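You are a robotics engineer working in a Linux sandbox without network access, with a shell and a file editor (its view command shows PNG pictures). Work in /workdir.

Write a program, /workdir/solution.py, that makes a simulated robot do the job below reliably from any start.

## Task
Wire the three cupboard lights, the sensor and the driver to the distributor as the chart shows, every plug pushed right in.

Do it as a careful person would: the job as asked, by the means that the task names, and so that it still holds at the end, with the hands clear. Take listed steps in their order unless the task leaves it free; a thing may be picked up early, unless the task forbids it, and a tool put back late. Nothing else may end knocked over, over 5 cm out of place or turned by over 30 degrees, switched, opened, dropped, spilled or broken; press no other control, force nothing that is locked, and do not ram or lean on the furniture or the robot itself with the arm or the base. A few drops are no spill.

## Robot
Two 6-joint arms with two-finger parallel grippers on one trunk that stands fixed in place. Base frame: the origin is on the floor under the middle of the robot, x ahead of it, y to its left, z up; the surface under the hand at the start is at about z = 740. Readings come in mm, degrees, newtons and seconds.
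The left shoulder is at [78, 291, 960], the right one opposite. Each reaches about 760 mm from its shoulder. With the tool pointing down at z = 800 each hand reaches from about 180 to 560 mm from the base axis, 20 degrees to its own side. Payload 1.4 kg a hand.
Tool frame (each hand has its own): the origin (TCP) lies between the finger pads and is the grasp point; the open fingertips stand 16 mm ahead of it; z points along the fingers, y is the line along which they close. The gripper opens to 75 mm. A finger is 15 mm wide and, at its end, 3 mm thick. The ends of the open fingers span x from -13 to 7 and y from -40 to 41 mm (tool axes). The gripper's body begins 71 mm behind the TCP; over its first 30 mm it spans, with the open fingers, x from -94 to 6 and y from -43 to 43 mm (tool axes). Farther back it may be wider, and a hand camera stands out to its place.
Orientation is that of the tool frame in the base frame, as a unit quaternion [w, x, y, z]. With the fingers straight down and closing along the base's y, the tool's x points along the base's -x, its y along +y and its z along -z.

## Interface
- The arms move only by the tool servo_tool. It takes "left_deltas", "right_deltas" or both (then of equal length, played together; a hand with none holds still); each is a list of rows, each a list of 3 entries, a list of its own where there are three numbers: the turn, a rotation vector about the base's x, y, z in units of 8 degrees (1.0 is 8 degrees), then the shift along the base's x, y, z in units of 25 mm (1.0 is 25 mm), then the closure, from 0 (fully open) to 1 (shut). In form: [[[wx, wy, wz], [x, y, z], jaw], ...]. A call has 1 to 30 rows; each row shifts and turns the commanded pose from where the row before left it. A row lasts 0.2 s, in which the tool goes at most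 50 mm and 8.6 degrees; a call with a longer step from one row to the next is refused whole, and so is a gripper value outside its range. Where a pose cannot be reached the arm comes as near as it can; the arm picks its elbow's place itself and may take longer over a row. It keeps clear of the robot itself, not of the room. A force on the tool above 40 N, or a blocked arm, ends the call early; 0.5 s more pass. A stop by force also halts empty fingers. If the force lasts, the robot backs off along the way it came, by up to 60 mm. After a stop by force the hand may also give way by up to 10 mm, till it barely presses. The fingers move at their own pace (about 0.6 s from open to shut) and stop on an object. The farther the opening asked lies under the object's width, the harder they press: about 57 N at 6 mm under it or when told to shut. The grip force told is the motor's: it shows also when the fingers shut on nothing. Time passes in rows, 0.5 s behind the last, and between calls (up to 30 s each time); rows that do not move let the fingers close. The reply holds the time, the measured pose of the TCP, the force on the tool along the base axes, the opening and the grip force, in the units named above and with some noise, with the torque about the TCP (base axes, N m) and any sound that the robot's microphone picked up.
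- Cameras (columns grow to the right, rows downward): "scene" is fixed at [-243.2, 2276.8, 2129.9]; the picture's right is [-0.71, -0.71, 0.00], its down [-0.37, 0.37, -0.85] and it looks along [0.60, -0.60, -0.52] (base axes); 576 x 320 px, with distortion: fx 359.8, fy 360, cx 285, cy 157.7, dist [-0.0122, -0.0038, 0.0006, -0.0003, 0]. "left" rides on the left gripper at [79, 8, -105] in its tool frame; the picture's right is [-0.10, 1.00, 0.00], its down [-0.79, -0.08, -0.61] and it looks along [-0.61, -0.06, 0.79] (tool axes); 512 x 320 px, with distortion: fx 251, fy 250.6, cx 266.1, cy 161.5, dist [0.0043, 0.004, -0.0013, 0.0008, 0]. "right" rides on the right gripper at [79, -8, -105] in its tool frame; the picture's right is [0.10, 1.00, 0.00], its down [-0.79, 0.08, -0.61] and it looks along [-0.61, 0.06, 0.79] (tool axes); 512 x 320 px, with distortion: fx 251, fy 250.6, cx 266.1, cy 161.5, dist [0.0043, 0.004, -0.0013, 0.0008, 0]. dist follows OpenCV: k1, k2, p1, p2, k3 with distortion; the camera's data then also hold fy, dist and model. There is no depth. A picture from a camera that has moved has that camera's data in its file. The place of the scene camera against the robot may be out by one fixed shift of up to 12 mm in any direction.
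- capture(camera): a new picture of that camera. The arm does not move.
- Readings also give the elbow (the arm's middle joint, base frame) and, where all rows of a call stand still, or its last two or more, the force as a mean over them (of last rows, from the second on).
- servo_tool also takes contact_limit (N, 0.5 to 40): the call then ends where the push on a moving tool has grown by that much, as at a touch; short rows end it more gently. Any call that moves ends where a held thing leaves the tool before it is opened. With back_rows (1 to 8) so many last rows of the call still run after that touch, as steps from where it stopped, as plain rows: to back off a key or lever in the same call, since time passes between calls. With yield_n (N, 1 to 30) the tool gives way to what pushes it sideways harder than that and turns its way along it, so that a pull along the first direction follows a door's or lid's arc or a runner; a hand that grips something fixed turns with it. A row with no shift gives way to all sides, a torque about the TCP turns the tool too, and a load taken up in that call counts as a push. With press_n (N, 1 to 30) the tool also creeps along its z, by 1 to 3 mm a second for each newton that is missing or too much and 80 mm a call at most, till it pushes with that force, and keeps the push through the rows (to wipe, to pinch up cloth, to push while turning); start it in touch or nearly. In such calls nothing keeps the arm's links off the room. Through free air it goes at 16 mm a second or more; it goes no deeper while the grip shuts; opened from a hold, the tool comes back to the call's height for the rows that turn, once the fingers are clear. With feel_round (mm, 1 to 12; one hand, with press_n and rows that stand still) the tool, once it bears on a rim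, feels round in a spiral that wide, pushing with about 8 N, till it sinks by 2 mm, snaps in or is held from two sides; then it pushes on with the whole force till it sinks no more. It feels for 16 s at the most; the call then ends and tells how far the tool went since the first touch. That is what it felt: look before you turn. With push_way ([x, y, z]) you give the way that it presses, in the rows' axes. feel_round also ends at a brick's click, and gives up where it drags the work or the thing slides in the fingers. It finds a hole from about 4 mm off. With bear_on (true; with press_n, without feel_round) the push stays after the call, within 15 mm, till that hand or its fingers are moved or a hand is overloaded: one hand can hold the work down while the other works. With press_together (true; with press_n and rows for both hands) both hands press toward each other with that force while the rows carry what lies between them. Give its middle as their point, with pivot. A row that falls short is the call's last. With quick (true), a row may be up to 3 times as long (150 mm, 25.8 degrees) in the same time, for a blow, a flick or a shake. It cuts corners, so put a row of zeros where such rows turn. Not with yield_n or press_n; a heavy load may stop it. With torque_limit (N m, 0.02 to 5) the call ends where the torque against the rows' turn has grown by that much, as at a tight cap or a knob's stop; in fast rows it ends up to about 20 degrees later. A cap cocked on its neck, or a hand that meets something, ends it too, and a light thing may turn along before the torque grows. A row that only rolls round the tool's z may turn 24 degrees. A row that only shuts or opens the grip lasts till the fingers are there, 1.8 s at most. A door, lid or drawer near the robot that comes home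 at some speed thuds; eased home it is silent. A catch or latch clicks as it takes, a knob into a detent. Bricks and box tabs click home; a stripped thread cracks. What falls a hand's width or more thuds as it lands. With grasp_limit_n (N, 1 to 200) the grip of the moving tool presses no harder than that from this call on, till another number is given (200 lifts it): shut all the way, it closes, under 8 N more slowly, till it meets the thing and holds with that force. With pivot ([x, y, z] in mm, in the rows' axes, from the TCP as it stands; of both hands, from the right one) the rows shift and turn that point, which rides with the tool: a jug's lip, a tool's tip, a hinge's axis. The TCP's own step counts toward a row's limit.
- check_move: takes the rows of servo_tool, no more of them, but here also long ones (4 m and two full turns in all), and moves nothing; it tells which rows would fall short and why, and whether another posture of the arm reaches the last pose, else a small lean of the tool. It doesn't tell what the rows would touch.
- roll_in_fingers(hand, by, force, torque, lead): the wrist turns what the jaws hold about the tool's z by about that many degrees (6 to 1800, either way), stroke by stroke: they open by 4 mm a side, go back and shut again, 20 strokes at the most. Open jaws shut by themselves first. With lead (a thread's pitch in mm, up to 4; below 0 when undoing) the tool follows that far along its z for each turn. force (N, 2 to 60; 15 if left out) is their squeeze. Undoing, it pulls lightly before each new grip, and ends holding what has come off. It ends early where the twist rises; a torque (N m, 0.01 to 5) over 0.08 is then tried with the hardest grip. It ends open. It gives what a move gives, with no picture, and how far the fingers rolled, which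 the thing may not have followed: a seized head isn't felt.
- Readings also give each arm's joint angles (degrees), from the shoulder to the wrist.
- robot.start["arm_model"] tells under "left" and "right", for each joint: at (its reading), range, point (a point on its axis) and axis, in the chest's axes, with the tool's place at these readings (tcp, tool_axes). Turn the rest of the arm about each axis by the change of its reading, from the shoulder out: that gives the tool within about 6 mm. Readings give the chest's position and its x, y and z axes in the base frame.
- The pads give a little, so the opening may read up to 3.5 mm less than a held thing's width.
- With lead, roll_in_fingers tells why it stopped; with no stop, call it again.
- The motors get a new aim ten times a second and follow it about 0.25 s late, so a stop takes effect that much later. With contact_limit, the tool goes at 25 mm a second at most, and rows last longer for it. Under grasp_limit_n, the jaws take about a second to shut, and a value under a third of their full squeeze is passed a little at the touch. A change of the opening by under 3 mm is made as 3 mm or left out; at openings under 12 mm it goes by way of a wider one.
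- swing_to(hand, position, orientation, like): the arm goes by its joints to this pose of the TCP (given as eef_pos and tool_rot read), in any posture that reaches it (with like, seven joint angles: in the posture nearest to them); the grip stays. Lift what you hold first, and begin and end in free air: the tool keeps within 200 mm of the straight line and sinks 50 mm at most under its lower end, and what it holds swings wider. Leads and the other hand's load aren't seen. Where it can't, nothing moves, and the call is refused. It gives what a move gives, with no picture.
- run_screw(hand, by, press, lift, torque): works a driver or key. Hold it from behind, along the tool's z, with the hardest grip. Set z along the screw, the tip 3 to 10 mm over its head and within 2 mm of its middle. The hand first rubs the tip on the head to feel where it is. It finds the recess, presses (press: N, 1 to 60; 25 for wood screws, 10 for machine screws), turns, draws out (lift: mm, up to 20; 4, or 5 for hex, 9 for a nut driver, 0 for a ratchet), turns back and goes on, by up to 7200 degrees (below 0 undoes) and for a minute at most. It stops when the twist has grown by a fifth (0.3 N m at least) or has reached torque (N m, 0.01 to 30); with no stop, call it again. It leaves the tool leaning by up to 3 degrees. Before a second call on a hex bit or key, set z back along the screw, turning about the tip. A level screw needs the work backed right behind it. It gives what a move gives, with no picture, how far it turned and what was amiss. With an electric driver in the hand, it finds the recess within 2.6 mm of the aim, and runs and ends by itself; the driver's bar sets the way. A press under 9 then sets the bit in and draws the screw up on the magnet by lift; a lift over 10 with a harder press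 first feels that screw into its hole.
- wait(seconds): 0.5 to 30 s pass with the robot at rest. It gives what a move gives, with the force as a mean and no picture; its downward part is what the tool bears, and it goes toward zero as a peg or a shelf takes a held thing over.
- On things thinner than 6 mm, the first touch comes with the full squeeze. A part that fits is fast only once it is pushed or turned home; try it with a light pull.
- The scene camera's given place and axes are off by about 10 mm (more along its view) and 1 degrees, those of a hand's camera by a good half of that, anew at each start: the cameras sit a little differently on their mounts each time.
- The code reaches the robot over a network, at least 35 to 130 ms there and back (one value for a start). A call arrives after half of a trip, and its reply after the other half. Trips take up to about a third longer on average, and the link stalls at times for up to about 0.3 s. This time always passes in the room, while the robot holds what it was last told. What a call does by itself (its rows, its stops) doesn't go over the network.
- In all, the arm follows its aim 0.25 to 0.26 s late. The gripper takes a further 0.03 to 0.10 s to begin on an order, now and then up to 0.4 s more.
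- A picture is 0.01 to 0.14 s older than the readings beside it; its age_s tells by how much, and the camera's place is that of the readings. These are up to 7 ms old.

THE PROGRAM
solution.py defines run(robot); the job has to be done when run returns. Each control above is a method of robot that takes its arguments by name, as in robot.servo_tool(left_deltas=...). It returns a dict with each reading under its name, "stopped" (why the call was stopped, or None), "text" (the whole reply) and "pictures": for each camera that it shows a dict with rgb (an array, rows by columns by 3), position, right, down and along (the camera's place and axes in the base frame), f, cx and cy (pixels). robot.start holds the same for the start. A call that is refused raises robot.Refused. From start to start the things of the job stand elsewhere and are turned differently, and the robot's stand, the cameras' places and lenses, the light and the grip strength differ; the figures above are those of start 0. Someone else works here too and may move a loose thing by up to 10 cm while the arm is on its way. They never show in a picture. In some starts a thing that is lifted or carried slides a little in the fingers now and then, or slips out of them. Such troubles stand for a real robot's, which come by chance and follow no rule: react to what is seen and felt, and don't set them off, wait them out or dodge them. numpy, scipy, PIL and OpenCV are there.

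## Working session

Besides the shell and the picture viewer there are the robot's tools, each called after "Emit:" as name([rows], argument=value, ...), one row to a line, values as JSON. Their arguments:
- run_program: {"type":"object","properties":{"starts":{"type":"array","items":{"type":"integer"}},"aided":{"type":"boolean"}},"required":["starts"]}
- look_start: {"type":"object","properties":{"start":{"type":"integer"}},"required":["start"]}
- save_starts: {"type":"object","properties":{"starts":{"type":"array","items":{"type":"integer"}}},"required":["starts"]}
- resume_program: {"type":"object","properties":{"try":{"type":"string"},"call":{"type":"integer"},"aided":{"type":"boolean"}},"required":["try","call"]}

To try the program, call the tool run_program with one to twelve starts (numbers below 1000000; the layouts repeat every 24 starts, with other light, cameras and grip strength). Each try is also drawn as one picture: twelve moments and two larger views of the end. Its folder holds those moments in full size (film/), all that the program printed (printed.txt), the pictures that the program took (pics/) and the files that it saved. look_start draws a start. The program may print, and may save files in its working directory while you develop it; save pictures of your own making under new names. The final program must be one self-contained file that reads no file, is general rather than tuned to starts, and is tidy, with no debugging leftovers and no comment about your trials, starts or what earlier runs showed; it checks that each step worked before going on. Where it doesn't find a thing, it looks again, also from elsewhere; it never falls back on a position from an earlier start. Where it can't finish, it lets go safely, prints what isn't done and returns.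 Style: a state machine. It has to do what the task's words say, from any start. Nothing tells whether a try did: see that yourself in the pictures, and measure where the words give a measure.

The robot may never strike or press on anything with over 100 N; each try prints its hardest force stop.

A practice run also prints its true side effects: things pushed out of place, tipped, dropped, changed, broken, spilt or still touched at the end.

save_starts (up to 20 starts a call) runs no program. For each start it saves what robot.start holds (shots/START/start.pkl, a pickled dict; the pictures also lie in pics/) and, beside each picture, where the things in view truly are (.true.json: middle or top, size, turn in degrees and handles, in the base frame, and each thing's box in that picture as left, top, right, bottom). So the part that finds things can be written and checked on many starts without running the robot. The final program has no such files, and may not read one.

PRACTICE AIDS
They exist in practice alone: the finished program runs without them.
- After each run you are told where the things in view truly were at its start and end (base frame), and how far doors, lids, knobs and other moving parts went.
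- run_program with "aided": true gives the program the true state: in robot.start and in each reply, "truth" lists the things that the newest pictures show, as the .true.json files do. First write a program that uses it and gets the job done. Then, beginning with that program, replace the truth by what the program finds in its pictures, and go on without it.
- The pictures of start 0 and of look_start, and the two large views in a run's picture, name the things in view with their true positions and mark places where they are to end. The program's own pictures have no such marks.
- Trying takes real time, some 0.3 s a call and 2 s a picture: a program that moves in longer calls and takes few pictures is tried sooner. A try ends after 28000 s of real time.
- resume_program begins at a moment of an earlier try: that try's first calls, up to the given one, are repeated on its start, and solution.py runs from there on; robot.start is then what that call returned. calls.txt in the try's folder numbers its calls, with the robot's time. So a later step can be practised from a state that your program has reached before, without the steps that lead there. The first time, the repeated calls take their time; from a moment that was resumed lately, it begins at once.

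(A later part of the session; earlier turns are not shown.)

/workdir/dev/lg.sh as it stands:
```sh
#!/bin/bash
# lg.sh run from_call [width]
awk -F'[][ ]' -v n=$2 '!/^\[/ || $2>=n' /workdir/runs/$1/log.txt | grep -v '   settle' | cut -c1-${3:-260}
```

Emit:
run_program(starts=[72,73,75,76,77,78,79,80,81,82,84,85])

```text
start 72: the program ran to its end; ended at 1060 s after 679 calls; force stops 0; side effects: none; picture: runs/019_start72/film.png
truly, at the start (base frame, mm): white lead middle [280.0, 91.0, 742.0]; white plug middle [305.0, 326.0, 746.0], turned -90.0 degrees; white plug middle [257.0, -144.0, 746.0], turned 74.0 degrees; white lead middle [370.0, 23.0, 742.0]; white plug middle [359.0, 259.0, 746.0], turned -43.0 degrees; white plug middle [378.0, -213.0, 746.0], turned 49.0 degrees; white lead middle [387.0, 132.0, 742.0]; white plug middle [361.0, 367.0, 746.0], turned -106.0 degrees; white plug middle [412.0, -103.0, 746.0], turned 77.0 degrees; black lead middle [470.0, 166.0, 743.0]; black plug middle [469.0, 319.0, 746.0], turned -112.0 degrees; red lead middle [401.0, -192.0, 747.0]; red plug middle [294.0, -222.0, 746.0], turned -170.0 degrees; manifold leaflet middle [709.0, -160.0, 873.0], turned 90.0 degrees
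truly, at the end (base frame, mm): white lead middle [348.0, -106.0, 752.0]; white plug middle [468.0, -20.0, 771.0], turned -28.0 degrees; white plug middle [468.0, -195.0, 771.0], turned 4.0 degrees; white lead middle [408.0, 169.0, 765.0]; white plug middle [468.0, 325.0, 771.0], turned -40.0 degrees; white plug middle [468.0, 12.0, 771.0], turned -35.0 degrees; white lead middle [408.0, 154.0, 752.0]; white plug middle [468.0, 241.0, 771.0], turned 23.0 degrees; white plug middle [468.0, 76.0, 771.0], turned 46.0 degrees; black lead middle [387.0, 145.0, 757.0]; black plug middle [470.0, 167.0, 771.0], turned -42.0 degrees; black plug middle [470.0, 108.0, 771.0], turned -26.0 degrees; red lead middle [406.0, -96.0, 758.0]; red plug middle [468.0, -52.0, 771.0], turned 169.0 degrees; blue rag middle [38.0, -629.0, 843.0], its own corners [[143.0, -509.0, 843.0], [-75.0, -523.0, 844.0], [-62.0, -742.0, 843.0], [155.0, -729.0, 844.0]], 100% lying open
Could not roll the plug away from the board: it has stayed where it was.
Done: all nine plugs are in.

start 73: the program ran to its end; ended at 953 s after 616 calls; force stops 0; side effects: none; picture: runs/019_start73/film.png
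truly, at the start (base frame, mm): white lead middle [304.0, 142.0, 742.0]; white plug middle [313.0, 377.0, 746.0], turned -88.0 degrees; white plug middle [304.0, -93.0, 746.0], turned 80.0 degrees; white lead middle [297.0, 76.0, 743.0]; white plug middle [355.0, 299.0, 746.0], turned -122.0 degrees; white plug middle [266.0, -149.0, 746.0], turned 58.0 degrees; white lead middle [411.0, 117.0, 742.0]; white plug middle [441.0, 352.0, 746.0], turned -110.0 degrees; white plug middle [379.0, -117.0, 746.0], turned 61.0 degrees; black lead middle [419.0, 73.0, 744.0]; black plug middle [402.0, 224.0, 746.0], turned -88.0 degrees; black plug middle [424.0, -79.0, 746.0], turned 136.0 degrees; red lead middle [410.0, -192.0, 747.0]; red plug middle [305.0, -226.0, 746.0], turned 56.0 degrees
truly, at the end (base frame, mm): white lead middle [372.0, 168.0, 752.0]; white plug middle [468.0, 325.0, 771.0], turned -38.0 degrees; white plug middle [468.0, 12.0, 771.0], turned -29.0 degrees; white lead middle [349.0, -104.0, 752.0]; white plug middle [468.0, -20.0, 771.0], turned -33.0 degrees; white plug middle [468.0, -195.0, 771.0], turned 4.0 degrees; white lead middle [416.0, 136.0, 751.0]; white plug middle [468.0, 241.0, 771.0], turned -24.0 degrees; white plug middle [468.0, 76.0, 771.0], turned -72.0 degrees; black lead middle [387.0, 143.0, 758.0]; black plug middle [470.0, 167.0, 771.0], turned -167.0 degrees; black plug middle [470.0, 108.0, 771.0], turned 16.0 degrees; red lead middle [404.0, -87.0, 758.0]; red plug middle [468.0, -52.0, 772.0], turned -173.0 degrees; blue rag middle [38.0, -629.0, 843.0], its own corners [[142.0, -509.0, 843.0], [-75.0, -523.0, 844.0], [-63.0, -742.0, 843.0], [155.0, -729.0, 844.0]], 100% lying open
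Done: all nine plugs are in.

start 75: the program ran to its end; ended at 1237 s after 720 calls; force stops 0; side effects: none; picture: runs/019_start75/film.png
truly, at the start (base frame, mm): white lead middle [288.0, 134.0, 742.0]; white plug middle [303.0, 369.0, 746.0], turned -87.0 degrees; white plug middle [275.0, -102.0, 746.0], turned 76.0 degrees; white lead middle [331.0, 143.0, 742.0]; white plug middle [340.0, 379.0, 746.0], turned -101.0 degrees; white plug middle [323.0, -93.0, 746.0], turned 68.0 degrees; white lead middle [372.0, 145.0, 742.0]; white plug middle [371.0, 381.0, 746.0], turned -111.0 degrees; white plug middle [373.0, -92.0, 746.0], turned 73.0 degrees; black lead middle [466.0, 146.0, 743.0]; black plug middle [472.0, -8.0, 746.0], turned 104.0 degrees; red lead middle [413.0, -193.0, 747.0]; red plug middle [312.0, -223.0, 746.0], turned 51.0 degrees
truly, at the end (base frame, mm): white lead middle [348.0, -107.0, 753.0]; white plug middle [468.0, -195.0, 771.0], turned -68.0 degrees; white lead middle [372.0, 171.0, 752.0]; white plug middle [467.0, 325.0, 771.0], turned -4.0 degrees; white lead middle [401.0, 169.0, 752.0]; white plug middle [468.0, 241.0, 771.0], turned 8.0 degrees; black lead middle [413.0, 108.0, 754.0]; black plug middle [457.0, 198.0, 750.0], turned -161.0 degrees; red lead middle [418.0, -163.0, 747.0]; red plug middle [422.0, -112.0, 746.0], turned -53.0 degrees; blue rag middle [38.0, -629.0, 843.0], its own corners [[142.0, -509.0, 843.0], [-75.0, -523.0, 844.0], [-63.0, -742.0, 843.0], [155.0, -729.0, 844.0]], 100% lying open
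Could not roll the plug away from the board: it has stayed where it was.
Could not pick up the plug: the fingers did not close on the plug alone.
Could not pick up the plug: the fingers did not close on the plug alone.
Could not pick up the plug: the fingers did not close on the plug alone.
Could not pick up the plug: the fingers did not close on the plug alone.
Could not pick up the plug: the fingers did not close on the plug alone.
Could not pick up the plug: the fingers did not close on the plug alone.
Not done: these plugs are not in: black, red.

start 76: the program ran to its end; ended at 854 s after 510 calls; force stops 0; side effects: none; picture: runs/019_start76/film.png
truly, at the start (base frame, mm): white lead middle [325.0, 51.0, 742.0]; white plug middle [318.0, 287.0, 746.0], turned -82.0 degrees; white plug middle [333.0, -186.0, 746.0], turned 81.0 degrees; white lead middle [455.0, 22.0, 742.0]; white plug middle [399.0, 251.0, 746.0], turned -91.0 degrees; white plug middle [508.0, -206.0, 746.0], turned 93.0 degrees; white lead middle [488.0, -17.0, 743.0]; white plug middle [511.0, 217.0, 746.0], turned -141.0 degrees; white plug middle [447.0, -248.0, 746.0], turned 157.0 degrees; black lead middle [484.0, -7.0, 744.0]; black plug middle [460.0, 141.0, 746.0], turned 20.0 degrees; black plug middle [453.0, -154.0, 746.0], turned 56.0 degrees; red lead middle [465.0, -236.0, 747.0]; red plug middle [367.0, -247.0, 746.0], turned 75.0 degrees
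truly, at the end (base frame, mm): white lead middle [324.0, 51.0, 742.0]; white plug middle [333.0, -186.0, 746.0], turned 91.0 degrees; white lead middle [484.0, 86.0, 752.0]; white plug middle [518.0, 275.0, 746.0], turned 4.0 degrees; red lead middle [528.0, -73.0, 796.0]; blue rag middle [88.0, -679.0, 843.0], its own corners [[193.0, -559.0, 843.0], [-25.0, -573.0, 844.0], [-12.0, -792.0, 843.0], [205.0, -779.0, 844.0]], 100% lying open
Could not plug it in: the right arm was stopped: stopped in row 30 (right hand): the arm was blocked; the commanded pose is now the measured one.
Could not pick up the plug: the fingers did not close on the plug alone.
Could not pick up the plug: the fingers did not close on the plug alone.
Could not pick up the plug: the fingers did not close on the plug alone.
Could not pick up the plug: the fingers did not close on the plug alone.
Could not pick up the plug: the fingers did not close on the plug alone.
Could not pick up the plug: something lies under the fingers.
Not done: these plugs are not in: white, white, white, white, black, black, red.

start 77: the program ran to its end; ended at 1207 s after 766 calls; force stops 1, the hardest at 40 N; side effects: none; picture: runs/019_start77/film.png
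truly, at the start (base frame, mm): white lead middle [291.0, 101.0, 742.0]; white plug middle [311.0, 336.0, 746.0], turned -89.0 degrees; white plug middle [273.0, -135.0, 746.0], turned 75.0 degrees; white lead middle [394.0, 172.0, 742.0]; white plug middle [449.0, 402.0, 746.0], turned -106.0 degrees; white plug middle [338.0, -58.0, 746.0], turned 60.0 degrees; white lead middle [401.0, 44.0, 743.0]; white plug middle [391.0, 279.0, 746.0], turned -111.0 degrees; white plug middle [398.0, -192.0, 746.0], turned 66.0 degrees; black lead middle [445.0, 134.0, 743.0]; black plug middle [442.0, 288.0, 746.0], turned -112.0 degrees; black plug middle [446.0, -19.0, 746.0], turned 100.0 degrees; red lead middle [422.0, -201.0, 747.0]; red plug middle [330.0, -245.0, 746.0], turned 33.0 degrees; wiring chart middle [718.0, 300.0, 872.0], turned -83.0 degrees; manifold leaflet middle [709.0, -160.0, 873.0], turned 90.0 degrees
truly, at the end (base frame, mm): white lead middle [349.0, -106.0, 753.0]; white plug middle [468.0, -20.0, 771.0], turned -108.0 degrees; white plug middle [468.0, -195.0, 771.0], turned -90.0 degrees; white lead middle [374.0, 171.0, 752.0]; white plug middle [468.0, 325.0, 771.0], turned 47.0 degrees; white plug middle [468.0, 12.0, 771.0], turned 6.0 degrees; white lead middle [429.0, 115.0, 751.0]; white plug middle [468.0, 241.0, 771.0], turned -11.0 degrees; white plug middle [468.0, 76.0, 771.0], turned -48.0 degrees; black lead middle [385.0, 141.0, 759.0]; black plug middle [465.0, 167.0, 771.0], turned 159.0 degrees; black plug middle [470.0, 108.0, 771.0], turned -54.0 degrees; red lead middle [402.0, -162.0, 747.0]; red plug middle [396.0, -119.0, 746.0], turned -57.0 degrees; blue rag middle [38.0, -629.0, 843.0], its own corners [[142.0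, -509.0, 843.0], [-75.0, -523.0, 844.0], [-63.0, -742.0, 843.0], [155.0, -729.0, 844.0]], 100% lying open
Could not plug it in: the plug has slipped out.
Could not choose the next plug: a black plug is not in sight.
Could not choose the next plug: a black plug is not in sight.
Could not choose the next plug: a black plug is not in sight.
Could not choose the next plug: a black plug is not in sight.
Could not choose the next plug: a black plug is not in sight.
Could not choose the next plug: a black plug is not in sight.
Not done: these plugs are not in: black, red.

start 78: the program ran to its end; ended at 1051 s after 682 calls; force stops 0; side effects: none; picture: runs/019_start78/film.png
truly, at the start (base frame, mm): white lead middle [373.0, 156.0, 743.0]; white plug middle [444.0, 378.0, 746.0], turned -77.0 degrees; white plug middle [307.0, -69.0, 747.0], turned 81.0 degrees; white lead middle [312.0, 76.0, 742.0]; white plug middle [354.0, -155.0, 746.0], turned 77.0 degrees; white lead middle [370.0, 151.0, 743.0]; white plug middle [366.0, 386.0, 746.0], turned -83.0 degrees; white plug middle [366.0, -84.0, 746.0], turned 77.0 degrees; black lead middle [440.0, 36.0, 743.0]; black plug middle [471.0, 186.0, 746.0], turned -124.0 degrees; black plug middle [407.0, -114.0, 746.0], turned 89.0 degrees; red lead middle [434.0, -203.0, 747.0]; red plug middle [351.0, -254.0, 746.0], turned 44.0 degrees; wiring chart middle [737.0, 283.0, 872.0], turned -95.0 degrees
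truly, at the end (base frame, mm): white lead middle [383.0, 145.0, 752.0]; white plug middle [468.0, 241.0, 771.0], turned 49.0 degrees; white plug middle [468.0, 76.0, 771.0], turned 65.0 degrees; white lead middle [347.0, -107.0, 753.0]; white plug middle [467.0, -20.0, 771.0], turned 50.0 degrees; white plug middle [467.0, -195.0, 771.0], turned -165.0 degrees; white lead middle [376.0, 170.0, 752.0]; white plug middle [468.0, 325.0, 771.0], turned -51.0 degrees; white plug middle [468.0, 12.0, 771.0], turned 60.0 degrees; black lead middle [386.0, 141.0, 758.0]; black plug middle [471.0, 167.0, 771.0], turned 88.0 degrees; black plug middle [470.0, 108.0, 771.0], turned 84.0 degrees; red lead middle [404.0, -86.0, 757.0]; red plug middle [468.0, -52.0, 771.0], turned 121.0 degrees; blue rag middle [38.0, -629.0, 843.0], its own corners [[142.0, -509.0, 843.0], [-75.0, -523.0, 844.0], [-63.0, -742.0, 843.0], [155.0, -729.0, 844.0]], 100% lying open
Could not pick up the plug: the fingers did not close on the plug alone.
Done: all nine plugs are in.

start 79: the program ran to its end; ended at 481 s after 311 calls; force stops 0; side effects: none; picture: runs/019_start79/film.png
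truly, at the start (base frame, mm): white lead middle [261.0, 41.0, 742.0]; white plug middle [261.0, 277.0, 746.0], turned -84.0 degrees; white plug middle [263.0, -196.0, 746.0], turned 80.0 degrees; white lead middle [302.0, 104.0, 742.0]; white plug middle [323.0, 340.0, 746.0], turned -104.0 degrees; white plug middle [283.0, -131.0, 746.0], turned 66.0 degrees; white lead middle [431.0, 89.0, 742.0]; white plug middle [468.0, 322.0, 746.0], turned -138.0 degrees; white plug middle [393.0, -144.0, 746.0], turned 53.0 degrees; black lead middle [470.0, 94.0, 743.0]; black plug middle [469.0, 247.0, 746.0], turned -179.0 degrees; black plug middle [473.0, -60.0, 746.0], turned 159.0 degrees; red lead middle [420.0, -190.0, 747.0]; red plug middle [330.0, -206.0, 746.0], turned 47.0 degrees; blue rag middle [38.0, -629.0, 843.0], its own corners [[142.0, -509.0, 843.0], [-75.0, -523.0, 844.0], [-63.0, -742.0, 843.0], [155.0, -729.0, 844.0]], 100% lying open
truly, at the end (base frame, mm): white lead middle [261.0, 41.0, 742.0]; white plug middle [263.0, -196.0, 746.0], turned 80.0 degrees; white lead middle [302.0, 104.0, 742.0]; white plug middle [283.0, -131.0, 746.0], turned 66.0 degrees; white lead middle [431.0, 89.0, 742.0]; white plug middle [393.0, -144.0, 746.0], turned 53.0 degrees; black lead middle [469.0, 93.0, 743.0]; black plug middle [469.0, -60.0, 747.0], turned 95.0 degrees; red lead middle [420.0, -190.0, 747.0]; red plug middle [330.0, -206.0, 746.0], turned 47.0 degrees; blue rag middle [38.0, -629.0, 843.0], its own corners [[142.0, -509.0, 843.0], [-75.0, -523.0, 844.0], [-63.0, -742.0, 843.0], [155.0, -729.0, 844.0]], 100% lying open
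Could not roll the plug away from the board: it has stayed where it was.
Could not roll the plug away from the board: it has stayed where it was.
Could not pick up the plug: the fingers did not close on the plug alone.
Could not roll the plug away from the board: it has stayed where it was.
Could not roll the plug away from the board: it has stayed where it was.
Could not pick up the plug: the plug has slipped out.
Could not roll the plug away from the board: it has stayed where it was.
Not done: these plugs are not in: white, white, white, white, white, white, black, black, red.

start 80: the program ran to its end; ended at 975 s after 616 calls; force stops 0; side effects: none; picture: runs/019_start80/film.png
truly, at the start (base frame, mm): white lead middle [289.0, 161.0, 742.0]; white plug middle [265.0, 396.0, 746.0], turned -78.0 degrees; white plug middle [315.0, -74.0, 746.0], turned 86.0 degrees; white lead middle [424.0, 43.0, 742.0]; white plug middle [472.0, 272.0, 746.0], turned -86.0 degrees; white plug middle [383.0, -189.0, 746.0], turned 61.0 degrees; white lead middle [350.0, 140.0, 742.0]; white plug middle [311.0, 373.0, 746.0], turned -102.0 degrees; white plug middle [389.0, -93.0, 746.0], turned 81.0 degrees; black lead middle [441.0, 185.0, 744.0]; black plug middle [418.0, 336.0, 746.0], turned -7.0 degrees; black plug middle [465.0, 33.0, 746.0], turned 45.0 degrees; red lead middle [412.0, -188.0, 747.0]; red plug middle [315.0, -198.0, 746.0], turned 51.0 degrees
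truly, at the end (base frame, mm): white lead middle [348.0, -106.0, 753.0]; white plug middle [468.0, -20.0, 771.0], turned -31.0 degrees; white plug middle [468.0, -195.0, 771.0], turned 24.0 degrees; white lead middle [414.0, 134.0, 762.0]; white plug middle [468.0, 241.0, 771.0], turned -89.0 degrees; white plug middle [468.0, 76.0, 771.0], turned 170.0 degrees; white lead middle [373.0, 170.0, 752.0]; white plug middle [468.0, 325.0, 771.0], turned -85.0 degrees; white plug middle [468.0, 12.0, 771.0], turned 54.0 degrees; black lead middle [386.0, 140.0, 757.0]; black plug middle [470.0, 167.0, 771.0], turned 66.0 degrees; black plug middle [470.0, 108.0, 771.0], turned 67.0 degrees; red lead middle [404.0, -86.0, 757.0]; red plug middle [468.0, -52.0, 771.0], turned -52.0 degrees; blue rag middle [38.0, -629.0, 843.0], its own corners [[143.0, -509.0, 843.0], [-75.0, -523.0, 844.0], [-62.0, -742.0, 843.0], [155.0, -729.0, 844.0]], 100% lying open
Done: all nine plugs are in.

start 81: the program ran to its end; ended at 1801 s after 1105 calls; force stops 0; side effects: light black b is still touched; picture: runs/019_start81/film.png
truly, at the start (base frame, mm): white lead middle [303.0, 129.0, 743.0]; white plug middle [294.0, 365.0, 746.0], turned -39.0 degrees; white plug middle [335.0, -104.0, 747.0], turned 103.0 degrees; white lead middle [413.0, 152.0, 742.0]; white plug middle [470.0, 381.0, 746.0], turned -117.0 degrees; white plug middle [358.0, -77.0, 746.0], turned 53.0 degrees; white lead middle [322.0, -29.0, 742.0]; white plug middle [372.0, 202.0, 746.0], turned 166.0 degrees; white plug middle [272.0, -260.0, 746.0], turned -126.0 degrees; black lead middle [451.0, 92.0, 743.0]; black plug middle [448.0, 246.0, 746.0], turned -126.0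 degrees; black plug middle [454.0, -62.0, 746.0], turned 104.0 degrees; red lead middle [421.0, -237.0, 747.0]; red plug middle [333.0, -242.0, 746.0], turned 52.0 degrees; wiring chart middle [711.0, 233.0, 872.0], turned -89.0 degrees; manifold leaflet middle [709.0, -210.0, 873.0], turned 90.0 degrees
truly, at the end (base frame, mm): white lead middle [375.0, 106.0, 756.0]; white plug middle [468.0, -38.0, 771.0], turned -29.0 degrees; white lead middle [369.0, 146.0, 751.0]; white plug middle [467.0, 191.0, 771.0], turned -11.0 degrees; white plug middle [468.0, 26.0, 771.0], turned -90.0 degrees; white lead middle [364.0, -121.0, 753.0]; white plug middle [468.0, -70.0, 771.0], turned -54.0 degrees; white plug middle [468.0, -245.0, 771.0], turned 42.0 degrees; black lead middle [394.0, 85.0, 754.0]; black plug middle [456.0, 182.0, 746.0], turned -112.0 degrees; black plug middle [458.0, 59.0, 769.0], turned -180.0 degrees; red lead middle [424.0, -219.0, 747.0]; red plug middle [427.0, -174.0, 746.0], turned -58.0 degrees; wiring chart middle [711.0, 233.0, 872.0], turned -89.0 degrees; blue rag middle [38.0, -679.0, 843.0], its own corners [[142.0, -559.0, 843.0], [-75.0, -573.0, 844.0], [-63.0, -792.0, 843.0], [155.0, -779.0, 844.0]], 100% lying open; manifold leaflet middle [709.0, -210.0, 873.0], turned 90.0 degrees
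Could not plug it in: the plug does not go home.
Could not plug it in: the plug does not go home.
Could not plug it in: the plug does not go home.
Could not plug it in: the plug does not go home.
Could not plug it in: the plug does not go home.
Could not plug it in: the plug does not go home.
dev time limit

start 82: the program ran to its end; ended at 1168 s after 742 calls; force stops 0; side effects: none; picture: runs/019_start82/film.png
truly, at the start (base frame, mm): white lead middle [291.0, 89.0, 742.0]; white plug middle [302.0, 325.0, 746.0], turned -86.0 degrees; white plug middle [282.0, -147.0, 746.0], turned 77.0 degrees; white lead middle [337.0, 51.0, 742.0]; white plug middle [351.0, 287.0, 746.0], turned -102.0 degrees; white plug middle [325.0, -185.0, 746.0], turned 67.0 degrees; white lead middle [460.0, 168.0, 742.0]; white plug middle [446.0, 403.0, 746.0], turned -109.0 degrees; white plug middle [473.0, -68.0, 746.0], turned 77.0 degrees; black lead middle [457.0, 40.0, 744.0]; black plug middle [471.0, 193.0, 747.0], turned -93.0 degrees; black plug middle [438.0, -113.0, 746.0], turned 173.0 degrees; red lead middle [425.0, -253.0, 747.0]; red plug middle [338.0, -296.0, 746.0], turned 16.0 degrees
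truly, at the end (base frame, mm): white lead middle [348.0, -160.0, 753.0]; white plug middle [468.0, -70.0, 771.0], turned -37.0 degrees; white plug middle [468.0, -245.0, 771.0], turned -22.0 degrees; white lead middle [372.0, 120.0, 751.0]; white plug middle [468.0, -38.0, 771.0], turned 15.0 degrees; white lead middle [360.0, 141.0, 751.0]; white plug middle [468.0, 191.0, 771.0], turned 10.0 degrees; white plug middle [468.0, 26.0, 771.0], turned 0.0 degrees; black lead middle [387.0, 89.0, 759.0]; black plug middle [470.0, 117.0, 771.0], turned -157.0 degrees; black plug middle [470.0, 58.0, 771.0], turned 27.0 degrees; red lead middle [404.0, -138.0, 758.0]; red plug middle [468.0, -102.0, 771.0], turned -40.0 degrees; blue rag middle [38.0, -679.0, 843.0], its own corners [[142.0, -559.0, 843.0], [-75.0, -573.0, 844.0], [-63.0, -792.0, 843.0], [155.0, -779.0, 844.0]], 100% lying open
Could not roll the plug away from the board: it has stayed where it was.
Could not roll the plug away from the board: it has stayed where it was.
Could not pick up the plug: something lies under the fingers.
Done: all nine plugs are in.

start 84: the program ran to its end; ended at 1002 s after 612 calls; force stops 0; side effects: none; picture: runs/019_start84/film.png
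truly, at the start (base frame, mm): white lead middle [311.0, 198.0, 742.0]; white plug middle [311.0, 434.0, 746.0], turned -89.0 degrees; white plug middle [315.0, -37.0, 746.0], turned 80.0 degrees; white lead middle [301.0, 101.0, 743.0]; white plug middle [334.0, 333.0, 746.0], turned 167.0 degrees; white plug middle [274.0, -133.0, 746.0], turned 73.0 degrees; white lead middle [401.0, 166.0, 742.0]; white plug middle [404.0, 402.0, 746.0], turned -112.0 degrees; white plug middle [398.0, -70.0, 746.0], turned 72.0 degrees; black lead middle [456.0, 103.0, 743.0]; black plug middle [442.0, 256.0, 746.0], turned -107.0 degrees; black plug middle [468.0, -50.0, 746.0], turned 106.0 degrees; red lead middle [436.0, -198.0, 747.0]; red plug middle [359.0, -231.0, 746.0], turned 40.0 degrees
truly, at the end (base frame, mm): white lead middle [371.0, 168.0, 755.0]; white plug middle [468.0, 325.0, 771.0], turned -106.0 degrees; white plug middle [468.0, 12.0, 771.0], turned -33.0 degrees; white lead middle [349.0, -102.0, 752.0]; white plug middle [468.0, -20.0, 771.0], turned -8.0 degrees; white plug middle [468.0, -195.0, 771.0], turned 52.0 degrees; white lead middle [409.0, 167.0, 752.0]; white plug middle [467.0, 241.0, 771.0], turned -149.0 degrees; white plug middle [468.0, 76.0, 771.0], turned -37.0 degrees; black lead middle [387.0, 145.0, 758.0]; black plug middle [471.0, 167.0, 771.0], turned -154.0 degrees; black plug middle [470.0, 108.0, 771.0], turned -47.0 degrees; red lead middle [405.0, -89.0, 758.0]; red plug middle [468.0, -52.0, 771.0], turned 6.0 degrees
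Done: all nine plugs are in.

start 85: the program ran to its end; ended at 892 s after 577 calls; force stops 0; side effects: none; picture: runs/019_start85/film.png
truly, at the start (base frame, mm): white lead middle [280.0, 129.0, 742.0]; white plug middle [286.0, 365.0, 746.0], turned -85.0 degrees; white plug middle [276.0, -107.0, 746.0], turned 78.0 degrees; white lead middle [396.0, 188.0, 742.0]; white plug middle [455.0, 417.0, 746.0], turned -125.0 degrees; white plug middle [339.0, -41.0, 746.0], turned 48.0 degrees; white lead middle [464.0, 39.0, 742.0]; white plug middle [467.0, 275.0, 746.0], turned -109.0 degrees; white plug middle [457.0, -197.0, 746.0], turned 70.0 degrees; black lead middle [448.0, 130.0, 743.0]; black plug middle [445.0, 283.0, 746.0], turned -114.0 degrees; black plug middle [454.0, -24.0, 746.0], turned 108.0 degrees; red lead middle [417.0, -201.0, 747.0]; red plug middle [324.0, -241.0, 746.0], turned 15.0 degrees
truly, at the end (base frame, mm): white lead middle [348.0, -106.0, 753.0]; white plug middle [468.0, -20.0, 771.0], turned 17.0 degrees; white plug middle [468.0, -195.0, 771.0], turned -69.0 degrees; white lead middle [411.0, 194.0, 746.0]; white plug middle [458.0, 421.0, 746.0], turned -17.0 degrees; white plug middle [468.0, 12.0, 771.0], turned 47.0 degrees; white lead middle [459.0, 65.0, 749.0]; white plug middle [470.0, 247.0, 746.0], turned -3.0 degrees; white plug middle [468.0, 75.0, 771.0], turned -30.0 degrees; black lead middle [351.0, 133.0, 743.0]; black plug middle [442.0, 166.0, 747.0], turned 174.0 degrees; black plug middle [426.0, 110.0, 747.0], turned -158.0 degrees; red lead middle [427.0, -49.0, 756.0]; red plug middle [429.0, -87.0, 748.0], turned 143.0 degrees; blue rag middle [38.0,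 -629.0, 843.0], its own corners [[142.0, -509.0, 843.0], [-75.0, -523.0, 844.0], [-63.0, -742.0, 843.0], [155.0, -729.0, 844.0]], 100% lying open
Could not roll the plug away from the board: it has stayed where it was.
Could not roll the plug away from the board: it has stayed where it was.
Could not roll the plug away from the board: it has stayed where it was.
Could not roll the plug away from the board: it has stayed where it was.
Could not roll the plug away from the board: it has stayed where it was.
Could not look closely at the plug: the white plug is not where it was.
Could not roll the plug away from the board: it has stayed where it was.
Not done: these plugs are not in: white, white, black, black, red.
```

```bash
cd /workdir
for s in 72 75 79 82 85; do echo == $s; dev/lg.sh 019_start$s 0 170 | grep -A9 "== ROLL" | grep -E "pressed|inspect|TROUBLE ROLL"; dev/lg.sh 019_start$s 0 170 | grep ROLLING | cut -c1-110 | awk 'NR%2==0'; done
```

```text
== 72
[103 146s] pressed [-0.87 -0.17  3.66] [-0.3  0.2  1.6]
[108 154s] inspect [(array([-0.1, -4. ,  0. ]), -3.0, 1.5, 1.03)]
[108 154s] TROUBLE ROLL it has stayed where it was
== 75
[96 140s] pressed [0.47 0.43 4.48] [0.1 0.  3. ]
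[100 147s] inspect [(array([-0.67, -2.46,  0.  ]), -4.0, 1.33, 0.94)]
[100 147s] TROUBLE ROLL it has stayed where it was
[90 131s] plan black [-10. -36.] -86 to 80.0 right cost 4.6 z [ 0.02  0.26 -0.97] rev ROLLING along 0 roll 0.0
== 79
[95 135s] pressed [0.55 0.66 3.62] [-1.5 -0.3  1.1]
[100 143s] inspect [(array([1. , 0.4, 0. ]), 1.5, 1.05, 0.93)]
[100 143s] TROUBLE ROLL it has stayed where it was
[126 187s] pressed [0.66 0.15 3.65] [ 0.4 -1.1  2.4]
[131 195s] inspect [(array([ 5.81, -2.91,  0.  ]), -2.5, 1.47, 1.08)]
[131 195s] TROUBLE ROLL it has stayed where it was
[188 287s] pressed [1.29 0.09 3.66] [ 0.2 -0.4  2. ]
[193 295s] inspect [(array([2., 0., 0.]), 0.0, 1.38, 1.08)]
[193 295s] TROUBLE ROLL it has stayed where it was
[238 364s] pressed [0.76 0.72 3.66] [-1.3 -0.6  2.2]
[243 372s] inspect [(array([ 2.47, -1.54,  0.  ]), -1.0, 1.43, 1.09)]
[243 372s] TROUBLE ROLL it has stayed where it was
[303 467s] pressed [0.59 0.21 3.48] [0.5 0.4 2. ]
[308 474s] inspect [(array([ 4.17, -1.  ,  0.  ]), 3.0, 1.46, 1.0)]
[308 474s] TROUBLE ROLL it has stayed where it was
[91 129s] plan black [ -9. -84.] -86 to 80.0 right cost 4.6 z [ 0.01  0.26 -0.97] rev ROLLING along 0 roll 0.0
[182 272s] plan black [-14. -83.] -90 to 80.0 right cost 9.6 z [-0.    0.26 -0.97] rev ROLLING along 0 roll 0.
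[296 450s] plan black [-12. -81.] -86 to 80.0 right cost 14.6 z [ 0.01  0.26 -0.97] rev ROLLING along 0 roll 0
== 82
[132 197s] pressed [ 0.38 -0.03  3.65] [0.8 0.  2.6]
[137 204s] inspect [(array([ 0.44, -1.01,  0.  ]), -1.5, 1.72, 1.21)]
[137 204s] TROUBLE ROLL it has stayed where it was
[166 250s] pressed [-0.24  0.58  3.39] [ 0.7 -0.1  3.1]
[171 257s] inspect [(array([ 2.32, -2.17,  0.  ]), 1.5, 1.66, 1.18)]
[171 257s] TROUBLE ROLL it has stayed where it was
[128 190s] plan white [-11. -47.] -85 to 48.0 right cost 4.6 z [ 0.02  0.26 -0.97] rev ROLLING along 0 roll 0.
== 85
[385 606s] pressed [-0.18  0.36  3.07] [-0.2 -0.4  3. ]
[390 613s] inspect [(array([-0.54, -0.94,  0.  ]), 0.0, 1.45, 0.82)]
[390 613s] TROUBLE ROLL it has stayed where it was
[416 652s] pressed [0.15 1.24 3.  ] [ 0.8 -0.3  3.2]
[421 659s] inspect [(array([-0.,  0.,  0.]), 0.0, 1.49, 0.74)]
[421 659s] TROUBLE ROLL it has stayed where it was
[450 703s] pressed [-0.14 -0.26  2.98] [-0.5  0.   5. ]
[455 710s] inspect [(array([-0.56, -0.44,  0.  ]), 0.0, 1.33, 0.61)]
[455 710s] TROUBLE ROLL it has stayed where it was
[482 750s] pressed [0.21 1.02 3.18] [0.2 0.  2.1]
[487 757s] inspect [(array([-0.5 , -0.02,  0.  ]), 1.0, 1.37, 0.65)]
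[487 757s] TROUBLE ROLL it has stayed where it was
[514 798s] pressed [-0.5  -0.03  2.98] [-1.5  1.6  3.6]
[519 805s] inspect [(array([ 0.5 , -0.02,  0.  ]), 1.5, 1.41, 0.66)]
[519 805s] TROUBLE ROLL it has stayed where it was
[569 878s] pressed [-0.2   1.12  3.13] [-1.8 -0.1  3.6]
[574 885s] inspect [(array([ 1.  , -0.06,  0.  ]), 1.0, 1.44, 0.68)]
[574 885s] TROUBLE ROLL it has stayed where it was
[381 599s] plan white [-13. 224.] 92 to 213.0 left cost 4.6 z [-0.02 -0.26 -0.97] rev ROLLING along 0 roll 0.0
[412 646s] plan white [-13. 223.] 92 to 213.0 left cost 7.1 z [-0.02 -0.26 -0.97] rev ROLLING along 0 roll 0.0
[478 744s] plan white [-12. 224.] 92 to 213.0 left cost 12.1 z [-0.01 -0.26 -0.97] rev ROLLING along 0 roll 0.
[510 791s] plan white [-13. 223.] 92 to 213.0 left cost 14.6 z [-0.02 -0.26 -0.97] rev ROLLING along 0 roll 0.
```

```bash
cd /workdir && wc -l src/*.py && ls runs | tail -20
```

```text
   213 src/a_geometry.py
   156 src/b_arm.py
   194 src/c_calibration.py
   183 src/d_motion.py
   145 src/e_board.py
    73 src/f_chart.py
   225 src/g_leads.py
   198 src/h_plans.py
   122 src/i_wiring.py
   387 src/z_job.py
  1896 total
017_start54
017_start55
017_start56
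017_start57
017_start58
017_start60
017_start61
018_start49
019_start72
019_start73
019_start75
019_start76
019_start77
019_start78
019_start79
019_start80
019_start81
019_start82
019_start84
019_start85
```

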